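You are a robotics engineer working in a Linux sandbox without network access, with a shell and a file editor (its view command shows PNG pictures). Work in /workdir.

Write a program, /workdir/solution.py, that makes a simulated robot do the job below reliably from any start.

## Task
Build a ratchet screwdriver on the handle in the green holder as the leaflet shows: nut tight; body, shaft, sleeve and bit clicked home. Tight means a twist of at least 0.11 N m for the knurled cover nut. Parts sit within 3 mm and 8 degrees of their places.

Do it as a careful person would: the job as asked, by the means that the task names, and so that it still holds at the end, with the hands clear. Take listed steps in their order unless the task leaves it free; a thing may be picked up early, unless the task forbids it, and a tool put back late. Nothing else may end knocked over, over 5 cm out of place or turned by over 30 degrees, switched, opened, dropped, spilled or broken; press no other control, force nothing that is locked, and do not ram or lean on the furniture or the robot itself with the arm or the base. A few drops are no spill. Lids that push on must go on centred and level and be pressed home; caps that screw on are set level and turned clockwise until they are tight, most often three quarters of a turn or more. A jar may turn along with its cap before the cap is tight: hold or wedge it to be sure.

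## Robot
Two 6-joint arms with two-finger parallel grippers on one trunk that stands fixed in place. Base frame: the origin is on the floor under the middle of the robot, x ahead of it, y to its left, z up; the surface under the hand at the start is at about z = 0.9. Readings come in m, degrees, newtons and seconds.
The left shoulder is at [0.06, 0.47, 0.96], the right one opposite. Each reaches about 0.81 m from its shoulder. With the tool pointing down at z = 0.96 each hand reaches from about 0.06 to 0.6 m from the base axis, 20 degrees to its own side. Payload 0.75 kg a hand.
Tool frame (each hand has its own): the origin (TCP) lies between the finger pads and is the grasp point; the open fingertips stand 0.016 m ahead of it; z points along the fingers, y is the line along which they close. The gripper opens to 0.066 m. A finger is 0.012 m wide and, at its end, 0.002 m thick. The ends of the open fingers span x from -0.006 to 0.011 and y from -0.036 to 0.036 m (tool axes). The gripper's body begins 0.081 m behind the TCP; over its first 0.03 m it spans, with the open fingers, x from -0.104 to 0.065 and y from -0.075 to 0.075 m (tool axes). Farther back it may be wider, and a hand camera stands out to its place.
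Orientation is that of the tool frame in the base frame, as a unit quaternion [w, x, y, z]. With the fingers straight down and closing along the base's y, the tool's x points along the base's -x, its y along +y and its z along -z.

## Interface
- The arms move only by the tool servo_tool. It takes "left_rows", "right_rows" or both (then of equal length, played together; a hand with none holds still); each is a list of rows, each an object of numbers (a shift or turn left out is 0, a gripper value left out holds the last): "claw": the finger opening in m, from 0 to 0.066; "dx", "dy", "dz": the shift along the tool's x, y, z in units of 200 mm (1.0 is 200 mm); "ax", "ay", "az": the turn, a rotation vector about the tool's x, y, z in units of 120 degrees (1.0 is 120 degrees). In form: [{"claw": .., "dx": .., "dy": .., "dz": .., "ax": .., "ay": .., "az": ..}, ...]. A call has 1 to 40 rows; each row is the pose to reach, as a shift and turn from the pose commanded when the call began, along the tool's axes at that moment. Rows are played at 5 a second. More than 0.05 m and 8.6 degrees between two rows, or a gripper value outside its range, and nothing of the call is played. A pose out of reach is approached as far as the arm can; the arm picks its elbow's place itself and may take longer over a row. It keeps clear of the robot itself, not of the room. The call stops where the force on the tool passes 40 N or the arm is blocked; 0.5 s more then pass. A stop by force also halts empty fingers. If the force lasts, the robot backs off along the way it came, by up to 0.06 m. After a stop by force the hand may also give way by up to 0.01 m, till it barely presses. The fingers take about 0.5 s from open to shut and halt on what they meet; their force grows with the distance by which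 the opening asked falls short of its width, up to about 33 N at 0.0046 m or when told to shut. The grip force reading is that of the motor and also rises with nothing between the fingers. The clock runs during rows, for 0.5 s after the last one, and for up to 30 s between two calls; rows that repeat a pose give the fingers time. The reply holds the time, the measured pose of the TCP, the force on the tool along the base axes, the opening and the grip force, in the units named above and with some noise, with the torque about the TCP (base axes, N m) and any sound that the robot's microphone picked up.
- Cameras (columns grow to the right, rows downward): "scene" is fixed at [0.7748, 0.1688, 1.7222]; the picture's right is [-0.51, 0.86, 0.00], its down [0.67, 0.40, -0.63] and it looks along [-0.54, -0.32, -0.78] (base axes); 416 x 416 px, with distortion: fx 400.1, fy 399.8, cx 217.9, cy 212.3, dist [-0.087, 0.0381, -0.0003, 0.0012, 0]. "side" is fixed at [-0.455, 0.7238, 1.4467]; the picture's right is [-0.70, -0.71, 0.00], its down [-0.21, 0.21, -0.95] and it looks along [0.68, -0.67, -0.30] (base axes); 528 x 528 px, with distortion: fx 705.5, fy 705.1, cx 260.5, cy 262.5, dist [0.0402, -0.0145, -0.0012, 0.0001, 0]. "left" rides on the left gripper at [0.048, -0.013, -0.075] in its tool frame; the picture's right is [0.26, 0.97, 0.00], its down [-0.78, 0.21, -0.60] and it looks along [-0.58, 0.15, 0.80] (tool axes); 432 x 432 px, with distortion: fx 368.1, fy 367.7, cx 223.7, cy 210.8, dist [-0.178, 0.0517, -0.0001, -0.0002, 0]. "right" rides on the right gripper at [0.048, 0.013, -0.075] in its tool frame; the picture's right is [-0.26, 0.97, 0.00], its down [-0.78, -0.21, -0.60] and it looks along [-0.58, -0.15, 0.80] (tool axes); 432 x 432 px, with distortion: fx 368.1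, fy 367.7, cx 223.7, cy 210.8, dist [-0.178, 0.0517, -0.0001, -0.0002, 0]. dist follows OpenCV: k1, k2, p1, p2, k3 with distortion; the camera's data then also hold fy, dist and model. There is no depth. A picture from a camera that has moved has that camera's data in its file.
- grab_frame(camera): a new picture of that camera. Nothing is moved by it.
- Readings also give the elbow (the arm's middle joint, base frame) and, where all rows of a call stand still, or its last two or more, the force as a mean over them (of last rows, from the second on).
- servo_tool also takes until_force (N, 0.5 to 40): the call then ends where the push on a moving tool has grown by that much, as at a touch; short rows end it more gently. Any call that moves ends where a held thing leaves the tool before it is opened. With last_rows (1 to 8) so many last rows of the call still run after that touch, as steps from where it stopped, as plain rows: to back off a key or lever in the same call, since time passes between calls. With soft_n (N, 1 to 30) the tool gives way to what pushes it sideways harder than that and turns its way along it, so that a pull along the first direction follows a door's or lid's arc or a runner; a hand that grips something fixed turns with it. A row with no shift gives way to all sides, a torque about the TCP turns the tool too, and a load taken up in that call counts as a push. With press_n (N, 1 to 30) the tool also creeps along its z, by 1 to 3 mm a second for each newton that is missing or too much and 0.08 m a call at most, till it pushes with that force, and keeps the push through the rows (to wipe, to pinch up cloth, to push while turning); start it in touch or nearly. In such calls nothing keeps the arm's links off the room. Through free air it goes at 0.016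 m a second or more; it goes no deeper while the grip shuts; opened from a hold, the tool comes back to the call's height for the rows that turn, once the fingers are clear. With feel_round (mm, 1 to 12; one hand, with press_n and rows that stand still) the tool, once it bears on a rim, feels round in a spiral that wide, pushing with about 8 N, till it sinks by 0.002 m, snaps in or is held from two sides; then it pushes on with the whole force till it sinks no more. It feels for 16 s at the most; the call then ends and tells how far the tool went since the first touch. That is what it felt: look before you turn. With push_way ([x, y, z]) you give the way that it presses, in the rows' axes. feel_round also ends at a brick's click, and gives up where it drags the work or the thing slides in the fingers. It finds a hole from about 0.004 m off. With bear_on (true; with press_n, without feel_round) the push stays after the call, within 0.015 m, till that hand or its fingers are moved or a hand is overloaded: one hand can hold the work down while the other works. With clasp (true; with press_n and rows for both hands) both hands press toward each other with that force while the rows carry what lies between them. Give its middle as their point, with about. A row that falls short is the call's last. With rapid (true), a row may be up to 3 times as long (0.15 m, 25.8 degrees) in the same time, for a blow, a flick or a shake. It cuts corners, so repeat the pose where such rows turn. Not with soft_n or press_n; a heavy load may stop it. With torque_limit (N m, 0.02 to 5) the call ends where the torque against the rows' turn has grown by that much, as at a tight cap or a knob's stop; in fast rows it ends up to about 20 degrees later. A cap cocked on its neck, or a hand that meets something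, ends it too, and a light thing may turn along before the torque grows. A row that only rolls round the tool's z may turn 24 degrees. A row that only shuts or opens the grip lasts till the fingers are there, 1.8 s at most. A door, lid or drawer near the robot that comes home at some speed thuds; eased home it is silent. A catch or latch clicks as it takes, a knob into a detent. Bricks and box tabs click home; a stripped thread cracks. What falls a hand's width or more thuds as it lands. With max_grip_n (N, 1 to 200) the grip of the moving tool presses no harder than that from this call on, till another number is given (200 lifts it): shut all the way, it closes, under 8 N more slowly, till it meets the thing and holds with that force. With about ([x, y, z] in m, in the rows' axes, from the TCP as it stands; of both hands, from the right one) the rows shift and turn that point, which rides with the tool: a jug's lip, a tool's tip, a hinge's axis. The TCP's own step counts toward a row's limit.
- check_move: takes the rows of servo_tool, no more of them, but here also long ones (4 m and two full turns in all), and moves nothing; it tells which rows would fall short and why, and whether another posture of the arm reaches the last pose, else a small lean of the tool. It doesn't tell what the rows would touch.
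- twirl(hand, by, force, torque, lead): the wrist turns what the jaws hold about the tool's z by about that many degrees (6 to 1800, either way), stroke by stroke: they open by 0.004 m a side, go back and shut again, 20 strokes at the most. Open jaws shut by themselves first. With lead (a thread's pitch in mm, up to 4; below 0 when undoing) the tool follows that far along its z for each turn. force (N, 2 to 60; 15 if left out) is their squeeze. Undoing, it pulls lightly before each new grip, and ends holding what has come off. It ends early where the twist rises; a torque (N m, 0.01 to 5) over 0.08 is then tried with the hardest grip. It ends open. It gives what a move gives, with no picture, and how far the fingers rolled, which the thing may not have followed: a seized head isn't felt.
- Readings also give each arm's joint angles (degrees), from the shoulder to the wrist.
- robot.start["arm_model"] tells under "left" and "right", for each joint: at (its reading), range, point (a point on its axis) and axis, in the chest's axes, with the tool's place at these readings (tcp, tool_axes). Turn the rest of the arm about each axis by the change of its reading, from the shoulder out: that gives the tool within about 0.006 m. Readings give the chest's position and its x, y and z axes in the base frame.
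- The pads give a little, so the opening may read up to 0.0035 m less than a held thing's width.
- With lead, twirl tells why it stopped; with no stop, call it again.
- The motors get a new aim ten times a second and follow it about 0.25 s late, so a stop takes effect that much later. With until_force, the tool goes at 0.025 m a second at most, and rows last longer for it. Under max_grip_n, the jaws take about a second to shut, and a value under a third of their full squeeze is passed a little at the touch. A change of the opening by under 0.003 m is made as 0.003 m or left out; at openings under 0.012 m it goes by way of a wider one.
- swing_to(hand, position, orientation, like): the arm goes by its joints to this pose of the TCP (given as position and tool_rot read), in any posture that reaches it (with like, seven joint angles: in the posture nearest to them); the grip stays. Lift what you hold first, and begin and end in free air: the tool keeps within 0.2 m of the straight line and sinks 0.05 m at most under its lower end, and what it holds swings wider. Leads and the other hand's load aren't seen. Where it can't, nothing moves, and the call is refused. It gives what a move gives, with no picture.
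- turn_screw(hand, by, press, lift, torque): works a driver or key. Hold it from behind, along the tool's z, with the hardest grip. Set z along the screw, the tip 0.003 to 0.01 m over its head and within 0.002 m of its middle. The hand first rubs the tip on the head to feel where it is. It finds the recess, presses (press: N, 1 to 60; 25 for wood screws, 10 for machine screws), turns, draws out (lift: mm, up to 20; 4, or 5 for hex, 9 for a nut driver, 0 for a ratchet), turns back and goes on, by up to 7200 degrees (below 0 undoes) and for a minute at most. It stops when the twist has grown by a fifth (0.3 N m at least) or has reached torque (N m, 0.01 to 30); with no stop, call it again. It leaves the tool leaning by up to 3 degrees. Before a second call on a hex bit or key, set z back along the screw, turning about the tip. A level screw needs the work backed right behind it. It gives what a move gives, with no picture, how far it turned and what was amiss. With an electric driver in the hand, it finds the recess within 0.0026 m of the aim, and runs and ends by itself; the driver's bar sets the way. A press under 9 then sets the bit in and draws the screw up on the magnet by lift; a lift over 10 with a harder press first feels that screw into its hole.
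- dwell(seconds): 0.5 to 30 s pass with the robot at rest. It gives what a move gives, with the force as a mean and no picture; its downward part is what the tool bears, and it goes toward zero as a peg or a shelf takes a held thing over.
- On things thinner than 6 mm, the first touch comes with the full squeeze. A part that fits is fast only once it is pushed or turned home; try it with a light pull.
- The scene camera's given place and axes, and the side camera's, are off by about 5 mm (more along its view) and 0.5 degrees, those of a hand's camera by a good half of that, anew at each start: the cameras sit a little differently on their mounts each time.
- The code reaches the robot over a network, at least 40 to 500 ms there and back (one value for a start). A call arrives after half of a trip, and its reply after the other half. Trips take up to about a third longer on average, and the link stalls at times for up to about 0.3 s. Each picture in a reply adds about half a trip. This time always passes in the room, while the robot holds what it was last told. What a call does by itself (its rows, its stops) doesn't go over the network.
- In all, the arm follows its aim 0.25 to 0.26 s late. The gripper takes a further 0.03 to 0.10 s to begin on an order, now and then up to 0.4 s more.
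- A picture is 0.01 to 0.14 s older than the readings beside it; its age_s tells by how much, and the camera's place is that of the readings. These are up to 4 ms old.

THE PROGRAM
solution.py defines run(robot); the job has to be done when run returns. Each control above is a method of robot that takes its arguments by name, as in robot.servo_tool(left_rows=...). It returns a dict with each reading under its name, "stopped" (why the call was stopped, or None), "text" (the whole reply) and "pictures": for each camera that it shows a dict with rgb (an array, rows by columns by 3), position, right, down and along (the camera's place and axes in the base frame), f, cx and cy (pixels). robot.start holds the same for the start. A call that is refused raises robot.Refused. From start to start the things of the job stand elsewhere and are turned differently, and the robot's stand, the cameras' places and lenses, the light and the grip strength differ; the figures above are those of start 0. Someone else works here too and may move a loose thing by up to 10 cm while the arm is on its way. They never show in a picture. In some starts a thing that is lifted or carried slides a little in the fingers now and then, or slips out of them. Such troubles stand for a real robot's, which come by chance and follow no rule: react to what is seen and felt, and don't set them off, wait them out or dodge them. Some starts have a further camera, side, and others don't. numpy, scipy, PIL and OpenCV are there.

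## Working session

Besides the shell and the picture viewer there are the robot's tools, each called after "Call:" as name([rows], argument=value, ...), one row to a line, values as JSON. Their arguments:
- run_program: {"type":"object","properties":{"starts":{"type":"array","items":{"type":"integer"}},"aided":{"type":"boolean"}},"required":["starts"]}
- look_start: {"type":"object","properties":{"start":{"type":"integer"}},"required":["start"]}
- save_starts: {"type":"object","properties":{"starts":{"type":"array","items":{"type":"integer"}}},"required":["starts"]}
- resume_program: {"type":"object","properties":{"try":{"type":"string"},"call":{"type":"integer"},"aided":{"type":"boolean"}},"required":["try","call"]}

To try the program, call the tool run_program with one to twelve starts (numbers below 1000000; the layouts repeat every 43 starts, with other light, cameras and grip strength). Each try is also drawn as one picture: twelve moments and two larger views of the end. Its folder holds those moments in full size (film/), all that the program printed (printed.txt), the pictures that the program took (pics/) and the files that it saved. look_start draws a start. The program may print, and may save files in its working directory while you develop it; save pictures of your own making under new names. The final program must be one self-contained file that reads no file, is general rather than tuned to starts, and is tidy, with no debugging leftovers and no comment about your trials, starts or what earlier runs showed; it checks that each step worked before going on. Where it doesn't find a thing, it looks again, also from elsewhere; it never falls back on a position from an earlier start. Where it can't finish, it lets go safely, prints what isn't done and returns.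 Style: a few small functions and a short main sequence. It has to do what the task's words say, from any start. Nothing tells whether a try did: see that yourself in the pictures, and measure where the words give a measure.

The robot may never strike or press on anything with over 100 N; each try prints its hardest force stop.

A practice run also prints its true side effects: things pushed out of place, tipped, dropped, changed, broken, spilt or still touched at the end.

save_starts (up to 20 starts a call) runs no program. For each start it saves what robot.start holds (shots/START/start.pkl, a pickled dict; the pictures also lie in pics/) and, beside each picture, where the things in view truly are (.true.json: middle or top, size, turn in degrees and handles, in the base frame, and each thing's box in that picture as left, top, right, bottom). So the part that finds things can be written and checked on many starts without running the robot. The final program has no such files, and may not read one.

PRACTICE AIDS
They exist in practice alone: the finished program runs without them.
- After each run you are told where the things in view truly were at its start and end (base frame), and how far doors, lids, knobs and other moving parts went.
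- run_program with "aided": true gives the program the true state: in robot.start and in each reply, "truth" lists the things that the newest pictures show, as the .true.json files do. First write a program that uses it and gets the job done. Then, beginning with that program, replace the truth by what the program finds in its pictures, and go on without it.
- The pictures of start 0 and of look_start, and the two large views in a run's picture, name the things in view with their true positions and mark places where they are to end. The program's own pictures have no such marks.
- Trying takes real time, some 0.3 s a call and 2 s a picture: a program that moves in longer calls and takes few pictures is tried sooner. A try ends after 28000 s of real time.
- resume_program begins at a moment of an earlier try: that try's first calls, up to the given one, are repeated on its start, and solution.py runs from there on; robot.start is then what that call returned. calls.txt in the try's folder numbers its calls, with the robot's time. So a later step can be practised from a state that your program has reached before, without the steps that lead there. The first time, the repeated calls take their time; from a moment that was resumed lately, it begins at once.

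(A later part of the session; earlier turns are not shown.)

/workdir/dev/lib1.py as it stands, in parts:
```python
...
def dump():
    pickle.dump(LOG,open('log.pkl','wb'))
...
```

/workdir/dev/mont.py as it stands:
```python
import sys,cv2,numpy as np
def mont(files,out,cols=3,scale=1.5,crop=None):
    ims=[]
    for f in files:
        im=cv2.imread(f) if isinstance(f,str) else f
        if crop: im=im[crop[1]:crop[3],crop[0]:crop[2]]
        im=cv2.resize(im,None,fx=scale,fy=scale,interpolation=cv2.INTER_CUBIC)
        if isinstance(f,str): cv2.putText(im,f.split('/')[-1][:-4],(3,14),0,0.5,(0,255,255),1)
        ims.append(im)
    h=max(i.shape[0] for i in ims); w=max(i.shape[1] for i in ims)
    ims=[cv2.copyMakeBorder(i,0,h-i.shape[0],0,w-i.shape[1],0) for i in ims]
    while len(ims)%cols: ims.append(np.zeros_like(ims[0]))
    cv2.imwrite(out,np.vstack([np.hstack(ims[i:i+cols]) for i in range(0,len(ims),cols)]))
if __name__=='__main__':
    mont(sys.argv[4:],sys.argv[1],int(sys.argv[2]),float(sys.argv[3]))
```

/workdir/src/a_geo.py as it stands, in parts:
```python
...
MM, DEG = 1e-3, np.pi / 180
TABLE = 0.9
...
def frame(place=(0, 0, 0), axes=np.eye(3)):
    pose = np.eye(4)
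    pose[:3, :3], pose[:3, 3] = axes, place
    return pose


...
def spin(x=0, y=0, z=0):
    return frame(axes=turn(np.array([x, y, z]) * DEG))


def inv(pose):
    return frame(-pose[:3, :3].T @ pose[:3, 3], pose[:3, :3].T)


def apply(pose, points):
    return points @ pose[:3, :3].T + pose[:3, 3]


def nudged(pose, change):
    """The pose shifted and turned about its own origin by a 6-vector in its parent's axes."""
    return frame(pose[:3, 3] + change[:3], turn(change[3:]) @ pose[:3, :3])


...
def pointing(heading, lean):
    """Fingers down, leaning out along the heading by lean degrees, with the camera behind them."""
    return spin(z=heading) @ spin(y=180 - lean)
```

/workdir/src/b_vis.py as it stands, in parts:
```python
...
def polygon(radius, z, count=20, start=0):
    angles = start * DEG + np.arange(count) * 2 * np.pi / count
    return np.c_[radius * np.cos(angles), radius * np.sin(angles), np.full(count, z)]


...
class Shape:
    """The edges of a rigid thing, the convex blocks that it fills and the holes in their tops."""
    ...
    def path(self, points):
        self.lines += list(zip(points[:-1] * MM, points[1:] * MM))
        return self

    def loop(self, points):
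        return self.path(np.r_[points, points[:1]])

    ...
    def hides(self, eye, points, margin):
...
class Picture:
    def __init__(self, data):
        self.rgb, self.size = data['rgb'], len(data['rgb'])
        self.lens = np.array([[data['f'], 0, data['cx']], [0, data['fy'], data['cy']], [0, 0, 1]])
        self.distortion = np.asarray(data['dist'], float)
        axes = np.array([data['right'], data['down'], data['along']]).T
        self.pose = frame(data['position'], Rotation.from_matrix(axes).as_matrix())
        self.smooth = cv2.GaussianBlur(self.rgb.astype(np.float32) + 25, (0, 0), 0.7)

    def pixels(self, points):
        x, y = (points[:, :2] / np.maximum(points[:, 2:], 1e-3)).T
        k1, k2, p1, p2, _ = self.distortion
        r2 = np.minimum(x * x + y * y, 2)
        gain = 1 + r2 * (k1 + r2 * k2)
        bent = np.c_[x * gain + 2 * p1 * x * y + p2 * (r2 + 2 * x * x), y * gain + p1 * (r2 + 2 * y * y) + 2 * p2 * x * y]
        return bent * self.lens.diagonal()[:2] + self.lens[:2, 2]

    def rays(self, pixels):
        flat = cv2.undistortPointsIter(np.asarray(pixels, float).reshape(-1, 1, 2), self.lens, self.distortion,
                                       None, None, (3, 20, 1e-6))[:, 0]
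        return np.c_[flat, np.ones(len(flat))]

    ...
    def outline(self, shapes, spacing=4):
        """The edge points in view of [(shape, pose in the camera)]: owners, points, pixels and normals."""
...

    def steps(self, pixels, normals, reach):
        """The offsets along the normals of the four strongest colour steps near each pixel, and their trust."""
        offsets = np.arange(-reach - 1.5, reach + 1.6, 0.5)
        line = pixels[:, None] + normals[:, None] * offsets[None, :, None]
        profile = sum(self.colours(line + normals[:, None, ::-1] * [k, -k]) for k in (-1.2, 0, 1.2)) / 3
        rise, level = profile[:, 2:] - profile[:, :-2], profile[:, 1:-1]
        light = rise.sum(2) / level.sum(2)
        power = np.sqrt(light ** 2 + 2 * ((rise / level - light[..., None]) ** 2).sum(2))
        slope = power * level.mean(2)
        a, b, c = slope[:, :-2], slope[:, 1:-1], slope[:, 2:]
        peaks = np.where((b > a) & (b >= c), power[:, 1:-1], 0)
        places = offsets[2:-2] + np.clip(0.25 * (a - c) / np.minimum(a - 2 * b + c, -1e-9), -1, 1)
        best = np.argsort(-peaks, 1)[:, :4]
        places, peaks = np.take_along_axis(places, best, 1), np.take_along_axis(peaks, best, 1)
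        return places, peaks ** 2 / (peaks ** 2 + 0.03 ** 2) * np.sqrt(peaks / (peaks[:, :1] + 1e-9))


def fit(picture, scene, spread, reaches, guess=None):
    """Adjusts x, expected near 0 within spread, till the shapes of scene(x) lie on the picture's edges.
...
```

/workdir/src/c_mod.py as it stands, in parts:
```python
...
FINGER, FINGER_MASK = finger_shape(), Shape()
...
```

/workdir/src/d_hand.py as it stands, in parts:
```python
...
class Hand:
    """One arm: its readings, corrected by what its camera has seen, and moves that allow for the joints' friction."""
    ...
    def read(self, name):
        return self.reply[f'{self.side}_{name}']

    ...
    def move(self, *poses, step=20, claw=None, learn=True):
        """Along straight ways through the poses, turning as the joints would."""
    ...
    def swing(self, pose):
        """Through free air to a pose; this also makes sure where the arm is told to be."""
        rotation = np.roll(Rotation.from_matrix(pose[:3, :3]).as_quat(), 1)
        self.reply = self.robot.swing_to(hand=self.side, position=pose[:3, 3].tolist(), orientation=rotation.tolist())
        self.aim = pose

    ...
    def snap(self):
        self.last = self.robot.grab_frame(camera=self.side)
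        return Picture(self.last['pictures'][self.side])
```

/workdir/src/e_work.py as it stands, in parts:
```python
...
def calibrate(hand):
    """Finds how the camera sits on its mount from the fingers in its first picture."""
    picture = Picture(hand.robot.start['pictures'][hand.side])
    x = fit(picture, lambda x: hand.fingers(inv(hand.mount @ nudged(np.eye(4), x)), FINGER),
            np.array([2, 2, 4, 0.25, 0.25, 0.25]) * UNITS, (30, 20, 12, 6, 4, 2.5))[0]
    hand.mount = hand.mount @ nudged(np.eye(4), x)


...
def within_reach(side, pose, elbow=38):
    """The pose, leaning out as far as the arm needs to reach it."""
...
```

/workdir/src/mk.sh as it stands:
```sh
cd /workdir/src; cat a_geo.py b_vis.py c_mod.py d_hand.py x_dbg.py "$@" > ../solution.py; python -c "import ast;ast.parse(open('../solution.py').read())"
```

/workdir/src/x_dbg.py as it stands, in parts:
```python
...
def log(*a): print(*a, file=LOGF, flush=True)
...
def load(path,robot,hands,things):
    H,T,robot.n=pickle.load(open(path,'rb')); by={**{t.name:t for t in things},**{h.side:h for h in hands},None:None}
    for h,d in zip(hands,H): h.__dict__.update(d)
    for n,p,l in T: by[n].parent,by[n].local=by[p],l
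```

Call:
run_program(starts=[3], aided=true)

```text
start 3: the program ran to its end; ended at 21 s after 16 calls; force stops 0; side effects: none; picture: runs/028_start3/film.png
truly, at the start (base frame, m): small bronze bush middle [0.332, 0.205, 0.931], turned -90.0 degrees; steel pawl middle [0.332, 0.16, 0.929], turned -90.0 degrees; steel pawl middle [0.332, 0.115, 0.929], turned -90.0 degrees; ratchet gear middle [0.392, 0.136, 0.932], turned -90.0 degrees; fluted selector collar middle [0.392, 0.038, 0.932], turned -90.0 degrees; rod magnet middle [0.332, 0.07, 0.928], turned -90.0 degrees; ratchet body middle [0.392, 0.196, 0.927], turned -90.0 degrees; knurled cover nut middle [0.392, -0.02, 0.934], turned -90.0 degrees; screwdriver shaft middle [0.392, 0.086, 0.95], turned -90.0 degrees; bit holder sleeve middle [0.332, 0.025, 0.94], turned -90.0 degrees; new cross-head bit middle [0.356, -0.079, 0.903], turned -97.0 degrees; bare screwdriver handle middle [0.373, -0.17, 0.962], turned -90.0 degrees; beige parts board middle [0.362, 0.095, 0.912], turned -90.0 degrees; screwdriver leaflet middle [0.571, -0.199, 1.033], turned -86.0 degrees
truly, at the end (base frame, m): small bronze bush middle [0.332, 0.205, 0.931], turned -90.0 degrees; steel pawl middle [0.332, 0.16, 0.929], turned -90.0 degrees; steel pawl middle [0.332, 0.115, 0.929], turned -90.0 degrees; ratchet gear middle [0.392, 0.136, 0.932], turned -90.0 degrees; fluted selector collar middle [0.392, 0.038, 0.932], turned -90.0 degrees; rod magnet middle [0.332, 0.07, 0.928], turned -90.0 degrees; ratchet body middle [0.392, 0.196, 0.927], turned -90.0 degrees; knurled cover nut middle [0.392, -0.02, 0.934], turned -90.0 degrees; screwdriver shaft middle [0.392, 0.086, 0.95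], turned -90.0 degrees; bit holder sleeve middle [0.332, 0.025, 0.94], turned -90.0 degrees; new cross-head bit middle [0.356, -0.079, 0.903], turned -97.0 degrees; bare screwdriver handle middle [0.373, -0.17, 0.962], turned -90.0 degrees; screwdriver leaflet middle [0.571, -0.199, 1.033], turned -86.0 degrees; beige parts board middle [0.362, 0.095, 0.912], turned -90.0 degrees
```

```bash
cd /workdir; ls runs/028_start3 runs/028_start3/pics; python dev/mont.py v/a.png 3 1.4 runs/028_start3/pics/*[1-9]_left.png runs/028_start3/pics/0[1-9]0_left.png 2>&1 | tail -1
```

```text
runs/028_start3:
calls.txt
film
film.png
g.pkl
log.txt
pics
printed.txt
solution.py

runs/028_start3/pics:
000_left.json
000_left.png
000_right.json
000_right.png
000_scene.json
000_scene.png
000_side.json
000_side.png
004_left.json
004_left.png
008_left.json
008_left.png
012_left.json
012_left.png
016_left.json
016_left.png
019_left.json
019_left.png
```

```bash
cd /workdir; cat src/a_geo.py src/b_vis.py src/c_mod.py > dev/libx.py; cat > dev/gr.py <<'E'
import sys,pickle; sys.path.insert(0,'/workdir/dev')
from libx import *
G=pickle.load(open('/workdir/runs/028_start3/g.pkl','rb'))
def box(x0,x1,y,z0,z1):
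    s=Shape(); lo=np.array([[x0,-y,z0],[x1,-y,z0],[x1,y,z0],[x0,y,z0]],float); hi=lo+[0,0,z1-z0]
    s.loop(lo).loop(hi); s.lines+=list(zip(lo*MM,hi*MM)); return s
B=[box(*b) for b in eval(sys.argv[1])]
ims=[]
for d,cam,tool,w,el in G:
    pic=Picture(d); view=inv(cam)@tool
    fing=lambda T:[(FINGER,T@frame([0,w/2*s,0],np.diag([1,s,1]))) for s in (1,-1)]
    # slide by camera turn so that the fingers fit
    best=None
    for a in np.arange(-5,5.1,1):
      for b in np.arange(-5,5.1,1):
        o,P,px,n=pic.outline(fing(spin(a,b,0)@view),2)
        if len(o)<10: continue
        pl,tr=pic.steps(px,n,4); sc=(tr*np.exp(-.5*(pl/2.5)**2)).max(1).mean()
        if best is None or sc>best[0]: best=(sc,a,b)
    x=fit(pic,lambda x:fing(nudged(np.eye(4),np.r_[0,0,0,x])@view),np.array([4,4,1])*DEG,(6,4,2.5),np.array([best[1],best[2],0])*DEG)[0]
    view=nudged(np.eye(4),np.r_[0,0,0,x])@view; print(best,x/DEG)
    im=cv2.resize((255*(pic.rgb[...,::-1]/255.)**.5).astype(np.uint8),None,fx=3,fy=3,interpolation=cv2.INTER_CUBIC)
    for k,sh in enumerate(B+[None]):
        for p in pic.outline([(sh,view)] if sh else fing(view),1.5)[2]: cv2.circle(im,tuple(np.round((p+.5)*3).astype(int)),1,[(0,0,255),(0,255,0),(255,0,0),(0,255,255),(255,0,255),(255,255,0)][k%6],-1)
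    c=(pic.pixels(apply(view,np.array([[0,0,-.11]])))[0]*3).astype(int); im=cv2.copyMakeBorder(im,500,500,500,500,0)
    ims.append(cv2.resize(im[c[1]+500-450:c[1]+500+450,c[0]+50:c[0]+950],(640,640),interpolation=cv2.INTER_AREA))
ims.append(ims[0]*0); cv2.imwrite('/workdir/v/a.png',np.vstack([np.hstack(ims[:3]),np.hstack(ims[3:])]))
E
python dev/gr.py "[(-104,65,75,-111,-81),(-35,35,35,-235,-111)]"
```

```text
(np.float64(0.9360123323374852), np.float64(4.0), np.float64(-1.0)) [ 4. -1.  0.]
(np.float64(0.8316613414061294), np.float64(5.0), np.float64(0.0)) [5. 0. 0.]
(np.float64(0.7251000419181092), np.float64(2.0), np.float64(5.0)) [1.9744906  4.46557569 0.88998794]
(np.float64(0.7430765621914173), np.float64(0.0), np.float64(5.0)) [-0.01406757  4.72630757  0.11757384]
(np.float64(0.7537198736000585), np.float64(2.0), np.float64(0.0)) [ 1.74302154 -0.63556926 -0.35995003]
```

View /workdir/v/a.png

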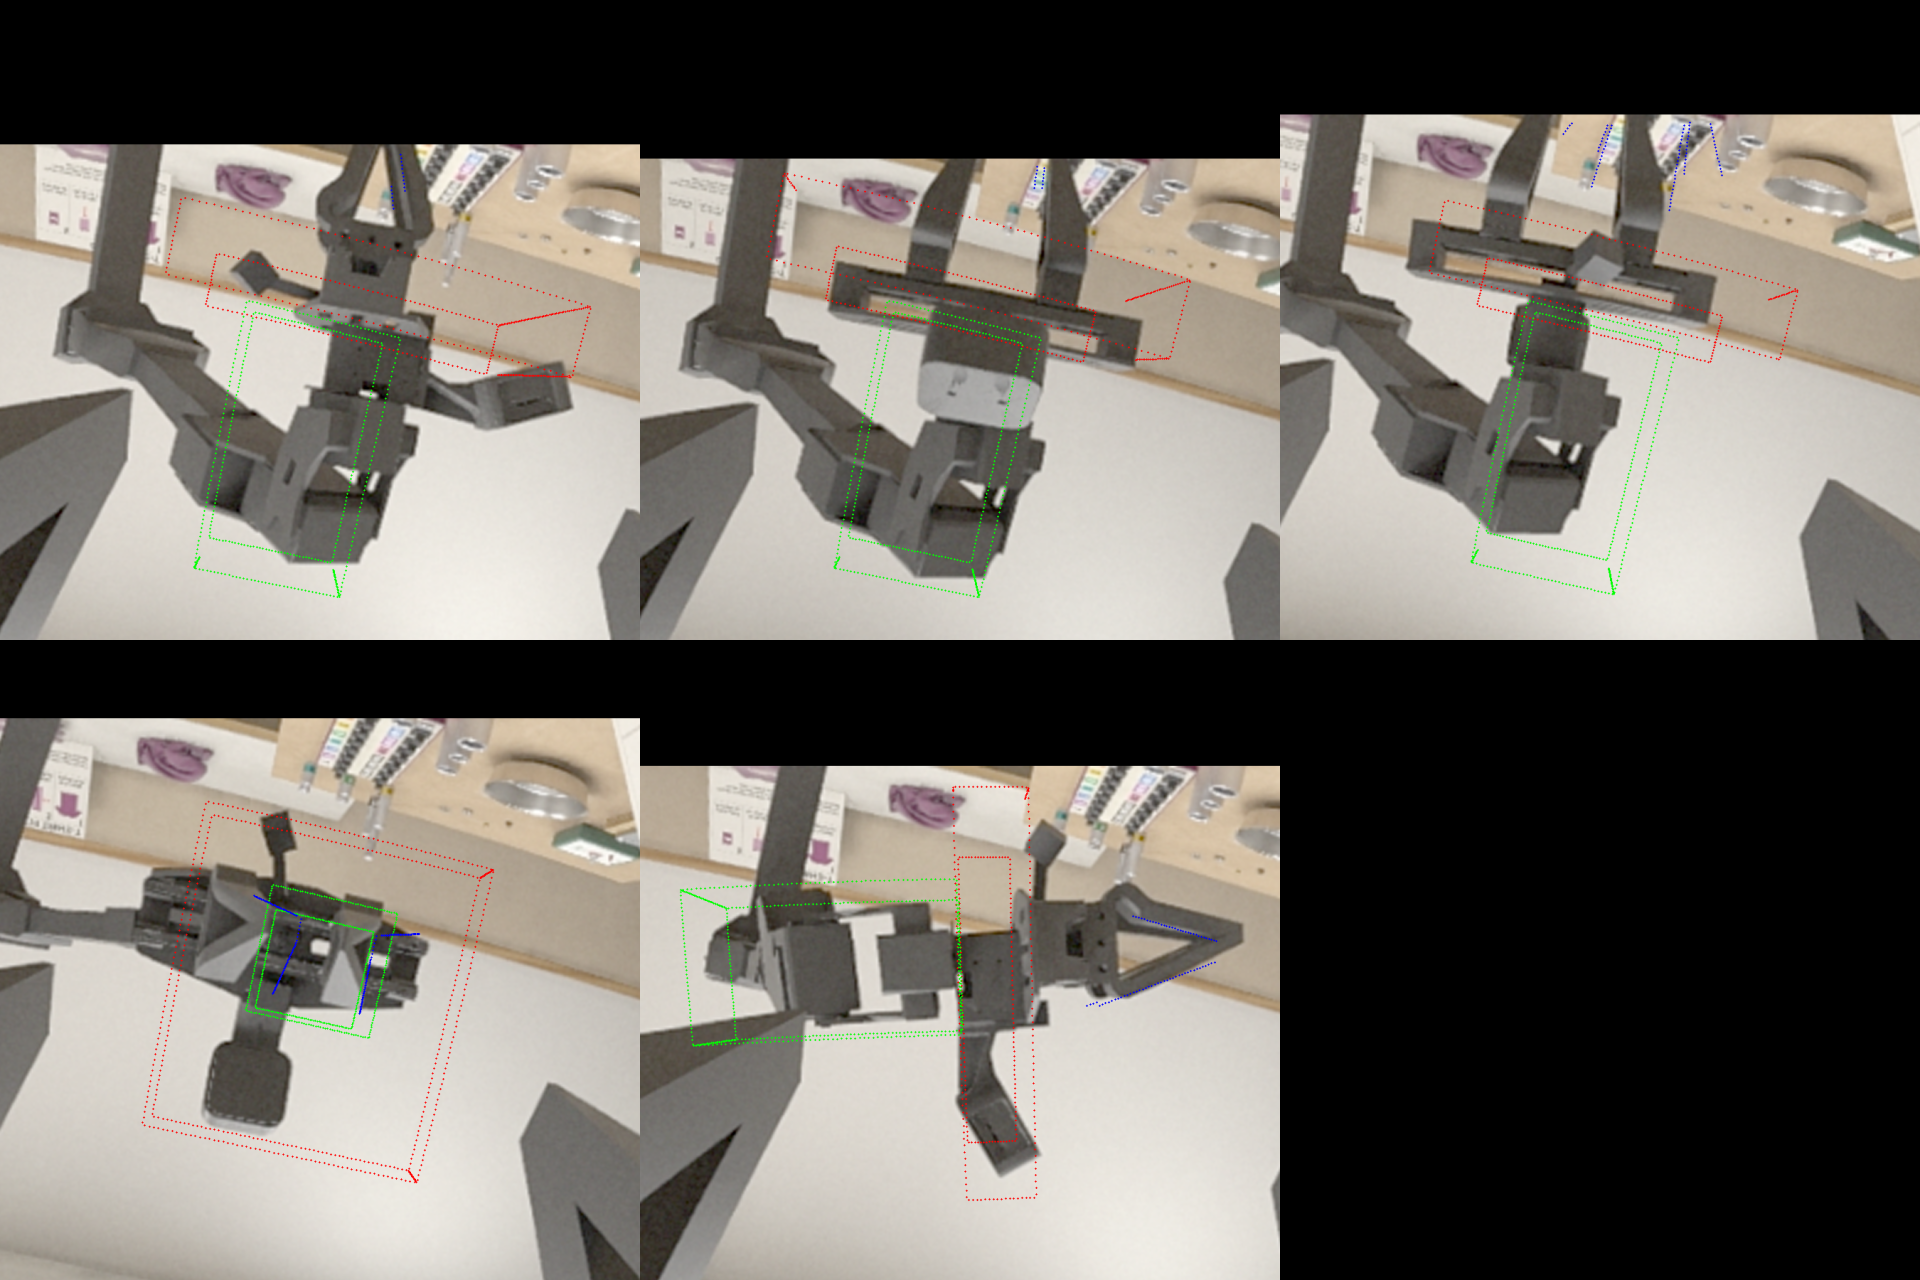

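```bash
cd /workdir; mkdir -p old; cp -r src old/src1; cd src; rm e1*.py e2*.py e_base.py; python - <<'E'
s=open('b_vis.py').read()
s=s.replace("""        self.smooth = cv2.GaussianBlur(self.rgb.astype(np.float32) + 25, (0, 0), 0.7)
""","""        self.smooth = cv2.GaussianBlur(self.rgb.astype(np.float32) + 25, (0, 0), 0.7)
        self.free, self.maps = np.ones((self.size, self.size), bool), {}
""")
s=s.replace("""        x, y = (points[:, :2] / np.maximum(points[:, 2:], 1e-3)).T
""","""        x, y = (points[..., k] / np.maximum(points[..., 2], 1e-3) for k in (0, 1))
""")
s=s.replace("""        bent = np.c_[x * gain + 2 * p1 * x * y + p2 * (r2 + 2 * x * x), y * gain + p1 * (r2 + 2 * y * y) + 2 * p2 * x * y]
        return bent * self.lens.diagonal()[:2] + self.lens[:2, 2]
""","""        gain += 2 * (p1 * y + p2 * x)
        return np.stack([x * gain + p2 * r2, y * gain + p1 * r2], -1) * self.lens.diagonal()[:2] + self.lens[:2, 2]
""")
s=s.replace("""    def steps(self, pixels, normals, reach):""",'''    def cover(self, shapes):
        """Leaves what [(shape, pose in the camera)] fill out of the ratings."""
        cells = np.mgrid[1:self.size:3, 1:self.size:3].T
        far, taken = self.rays(cells) * 3, False
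        for shape, pose in shapes:
            taken |= shape.hides(inv(pose)[:3, 3], apply(inv(pose), far), 1.2 * MM)
        taken = cv2.resize(np.float32(taken).reshape(cells.shape[:2]), self.free.shape)
        self.free, self.maps = self.free & (taken == 0), {}

    def rate(self, pixels, normals, blur):
        """How well each set of pixels lies on edges with these normals, give or take blur pixels."""
        if blur not in self.maps:
            light = cv2.GaussianBlur(np.log(self.smooth), (0, 0), 0.3 + blur / 6)
            gx, gy, maps = cv2.Sobel(light, -1, 1, 0) / 8, cv2.Sobel(light, -1, 0, 1) / 8, []
            for c, s, _ in polygon(1, 0, 16)[:8]:
                edge = np.maximum(np.linalg.norm(gx * c + gy * s, axis=2) - np.linalg.norm(gx * s - gy * c, axis=2), 0)
                edge = cv2.dilate(np.float32(edge / (edge + 0.04) * self.free), np.ones((blur // 2 * 2 + 1,) * 2))
                edge = cv2.GaussianBlur(edge, (0, 0), blur * 0.6) - 0.7 * cv2.GaussianBlur(edge, (0, 0), 4 + 2 * blur)
                maps.append(np.pad(edge * self.free, 1))
            self.maps[blur] = np.array(maps)
        ways = np.round(np.arctan2(normals[:, 1], normals[:, 0]) * 8 / np.pi).astype(int) % 8
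        cells = np.clip(pixels + 1.5, 0, self.size + 1).astype(int)
        return self.maps[blur][ways, cells[..., 1], cells[..., 0]].sum(-1) / (len(ways) + 10)

    def steps(self, pixels, normals, reach):''')
s+='''

def search(picture, shape, attitudes, spots, blur, count=6):
    """The poses in which the shape suits the picture best, out of these attitudes on these spots."""
    view, found = inv(picture.pose), []
    cells = np.clip(picture.pixels(apply(view, spots)) + 1, 0, picture.size + 1).astype(int)
    spots = spots[np.pad(picture.free, 1)[cells[:, 1], cells[:, 0]]]
    tiles = np.round(spots / (0.25 * (picture.pose[2, 3] - TABLE))) @ [1, 100, 0]
    for tile in (spots[tiles == number] for number in np.unique(tiles)):
        for attitude in attitudes:
            _, points, _, normals = picture.outline([(shape, view @ frame(tile.mean(0)) @ attitude)], 3)
            pixels = picture.pixels(apply(view, tile)[:, None] + apply(attitude, points) @ view[:3, :3].T)
            rates = picture.rate(pixels, normals, blur)
            found.append((rates.max(), frame(tile[rates.argmax()]) @ attitude))
    return sorted(found, key=lambda entry: -entry[0])[:count]
'''
open('b_vis.py','w').write(s)
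E
cd ..; cat src/a_geo.py src/b_vis.py src/c_mod.py > dev/libx.py; cat > dev/common.py <<'E'
import sys,pickle,json,glob,time; sys.path.insert(0,'/workdir/dev')
import cv2, numpy as np
np.set_printoptions(suppress=True,linewidth=200)
def truth(s):
    T={}
    for f in glob.glob(f'/workdir/shots/{s}/pics/*.true.json'):
        d=json.load(open(f))
        for t in (d if isinstance(d,list) else d.get('things',d.get('truth'))): T[t['name']]=t
    return lambda w:next((t for n,t in T.items() if w in n),None)
def start(s): return pickle.load(open(f'/workdir/shots/{s}/start.pkl','rb'))
def drawn(pic,shapes,scale=2,text=''):
    im=cv2.resize((255*(pic.rgb[...,::-1]/255.)**.75).astype(np.uint8),None,fx=scale,fy=scale,interpolation=cv2.INTER_CUBIC)
    if shapes:
        for p in pic.outline(shapes,3)[2]: cv2.circle(im,tuple(np.round(((p+.5)*scale-.5)*16).astype(int)),11,(0,0,255),-1,cv2.LINE_AA,4)
    cv2.putText(im,text,(3,14),0,.5,(0,255,255),1); return im
def sheet(ims,cols,f='/workdir/v/a.png'):
    ims=list(ims)+[ims[0]*0]*(-len(ims)%cols); cv2.imwrite(f,np.vstack([np.hstack(ims[i:i+cols]) for i in range(0,len(ims),cols)]))
E
cat > dev/lf.py <<'E'
from common import *; from libx import *
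ims=[]
def leaf(p):
    w,x0,x1,z0,z1=p
    return Shape().loop(np.array([[x0,-w,z0],[x0,w,z0],[x1,w,z1],[x1,-w,z1]],float))
for s in (1,3,6,19,14,22):
    t=truth(s)('leaflet'); pic=Picture(start(s)['pictures']['scene'])
    T=frame([*t['centre'][:2],.9])@spin(z=t['yaw']+90)
    ims.append(drawn(pic,[(leaf((210,-96,40,2,265)),inv(pic.pose)@T)],1.5))
sheet(ims,3)
E
python dev/lf.py; nproc
```

```text
2
```

View /workdir/v/a.png

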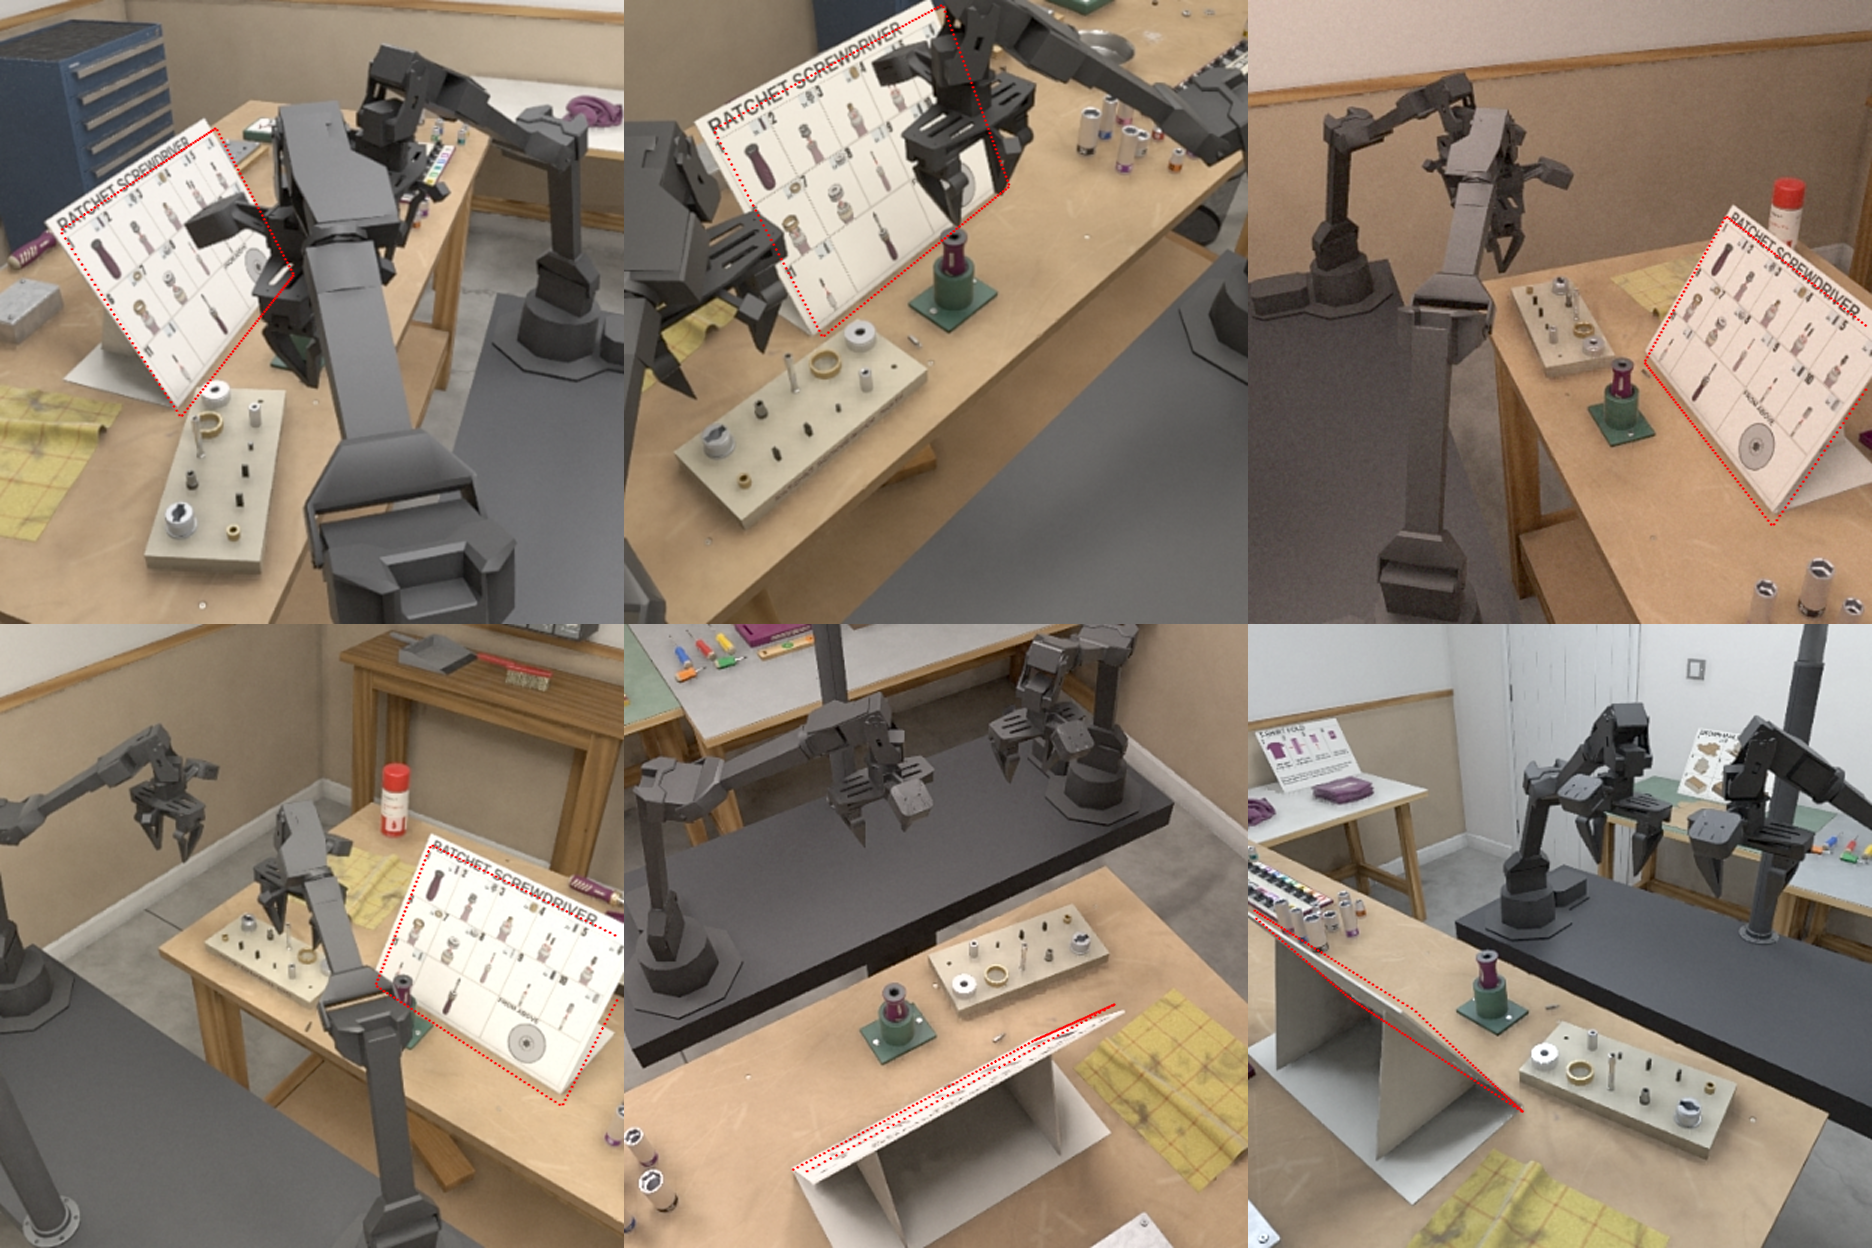

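```bash
cd /workdir/src; cat > e23.py <<'E'
def run(robot):
    L,R=Hand(robot,'left'),Hand(robot,'right'); calibrate(L); calibrate(R); out=[]
    rest=lambda h:frame([.28,.47 if h.side=='left' else -.47,1.17])@pointing(0,0)
    L.swing(rest(L)); R.swing(rest(R))
    r=robot.grab_frame(camera='scene'); out.append(('scene',r['pictures']['scene'],None,None,None,r['truth']))
    for h,ys in ((R,(-.26,-.09)),(L,(.05,.2))):
        for y in ys:
            h.move(within_reach(h.side,frame([.3,y,1.15])@pointing(0,0),50),claw=66,step=40)
            h.snap(); out.append((h.side,h.last['pictures'][h.side],h.pose(),h.mount,h.read('gripper_width'),h.last['truth']))
        h.move(rest(h),step=40)
    pickle.dump(out,open('g.pkl','wb'))
E
sh mk.sh e_work.py e23.py
```

```text
(no output)
```

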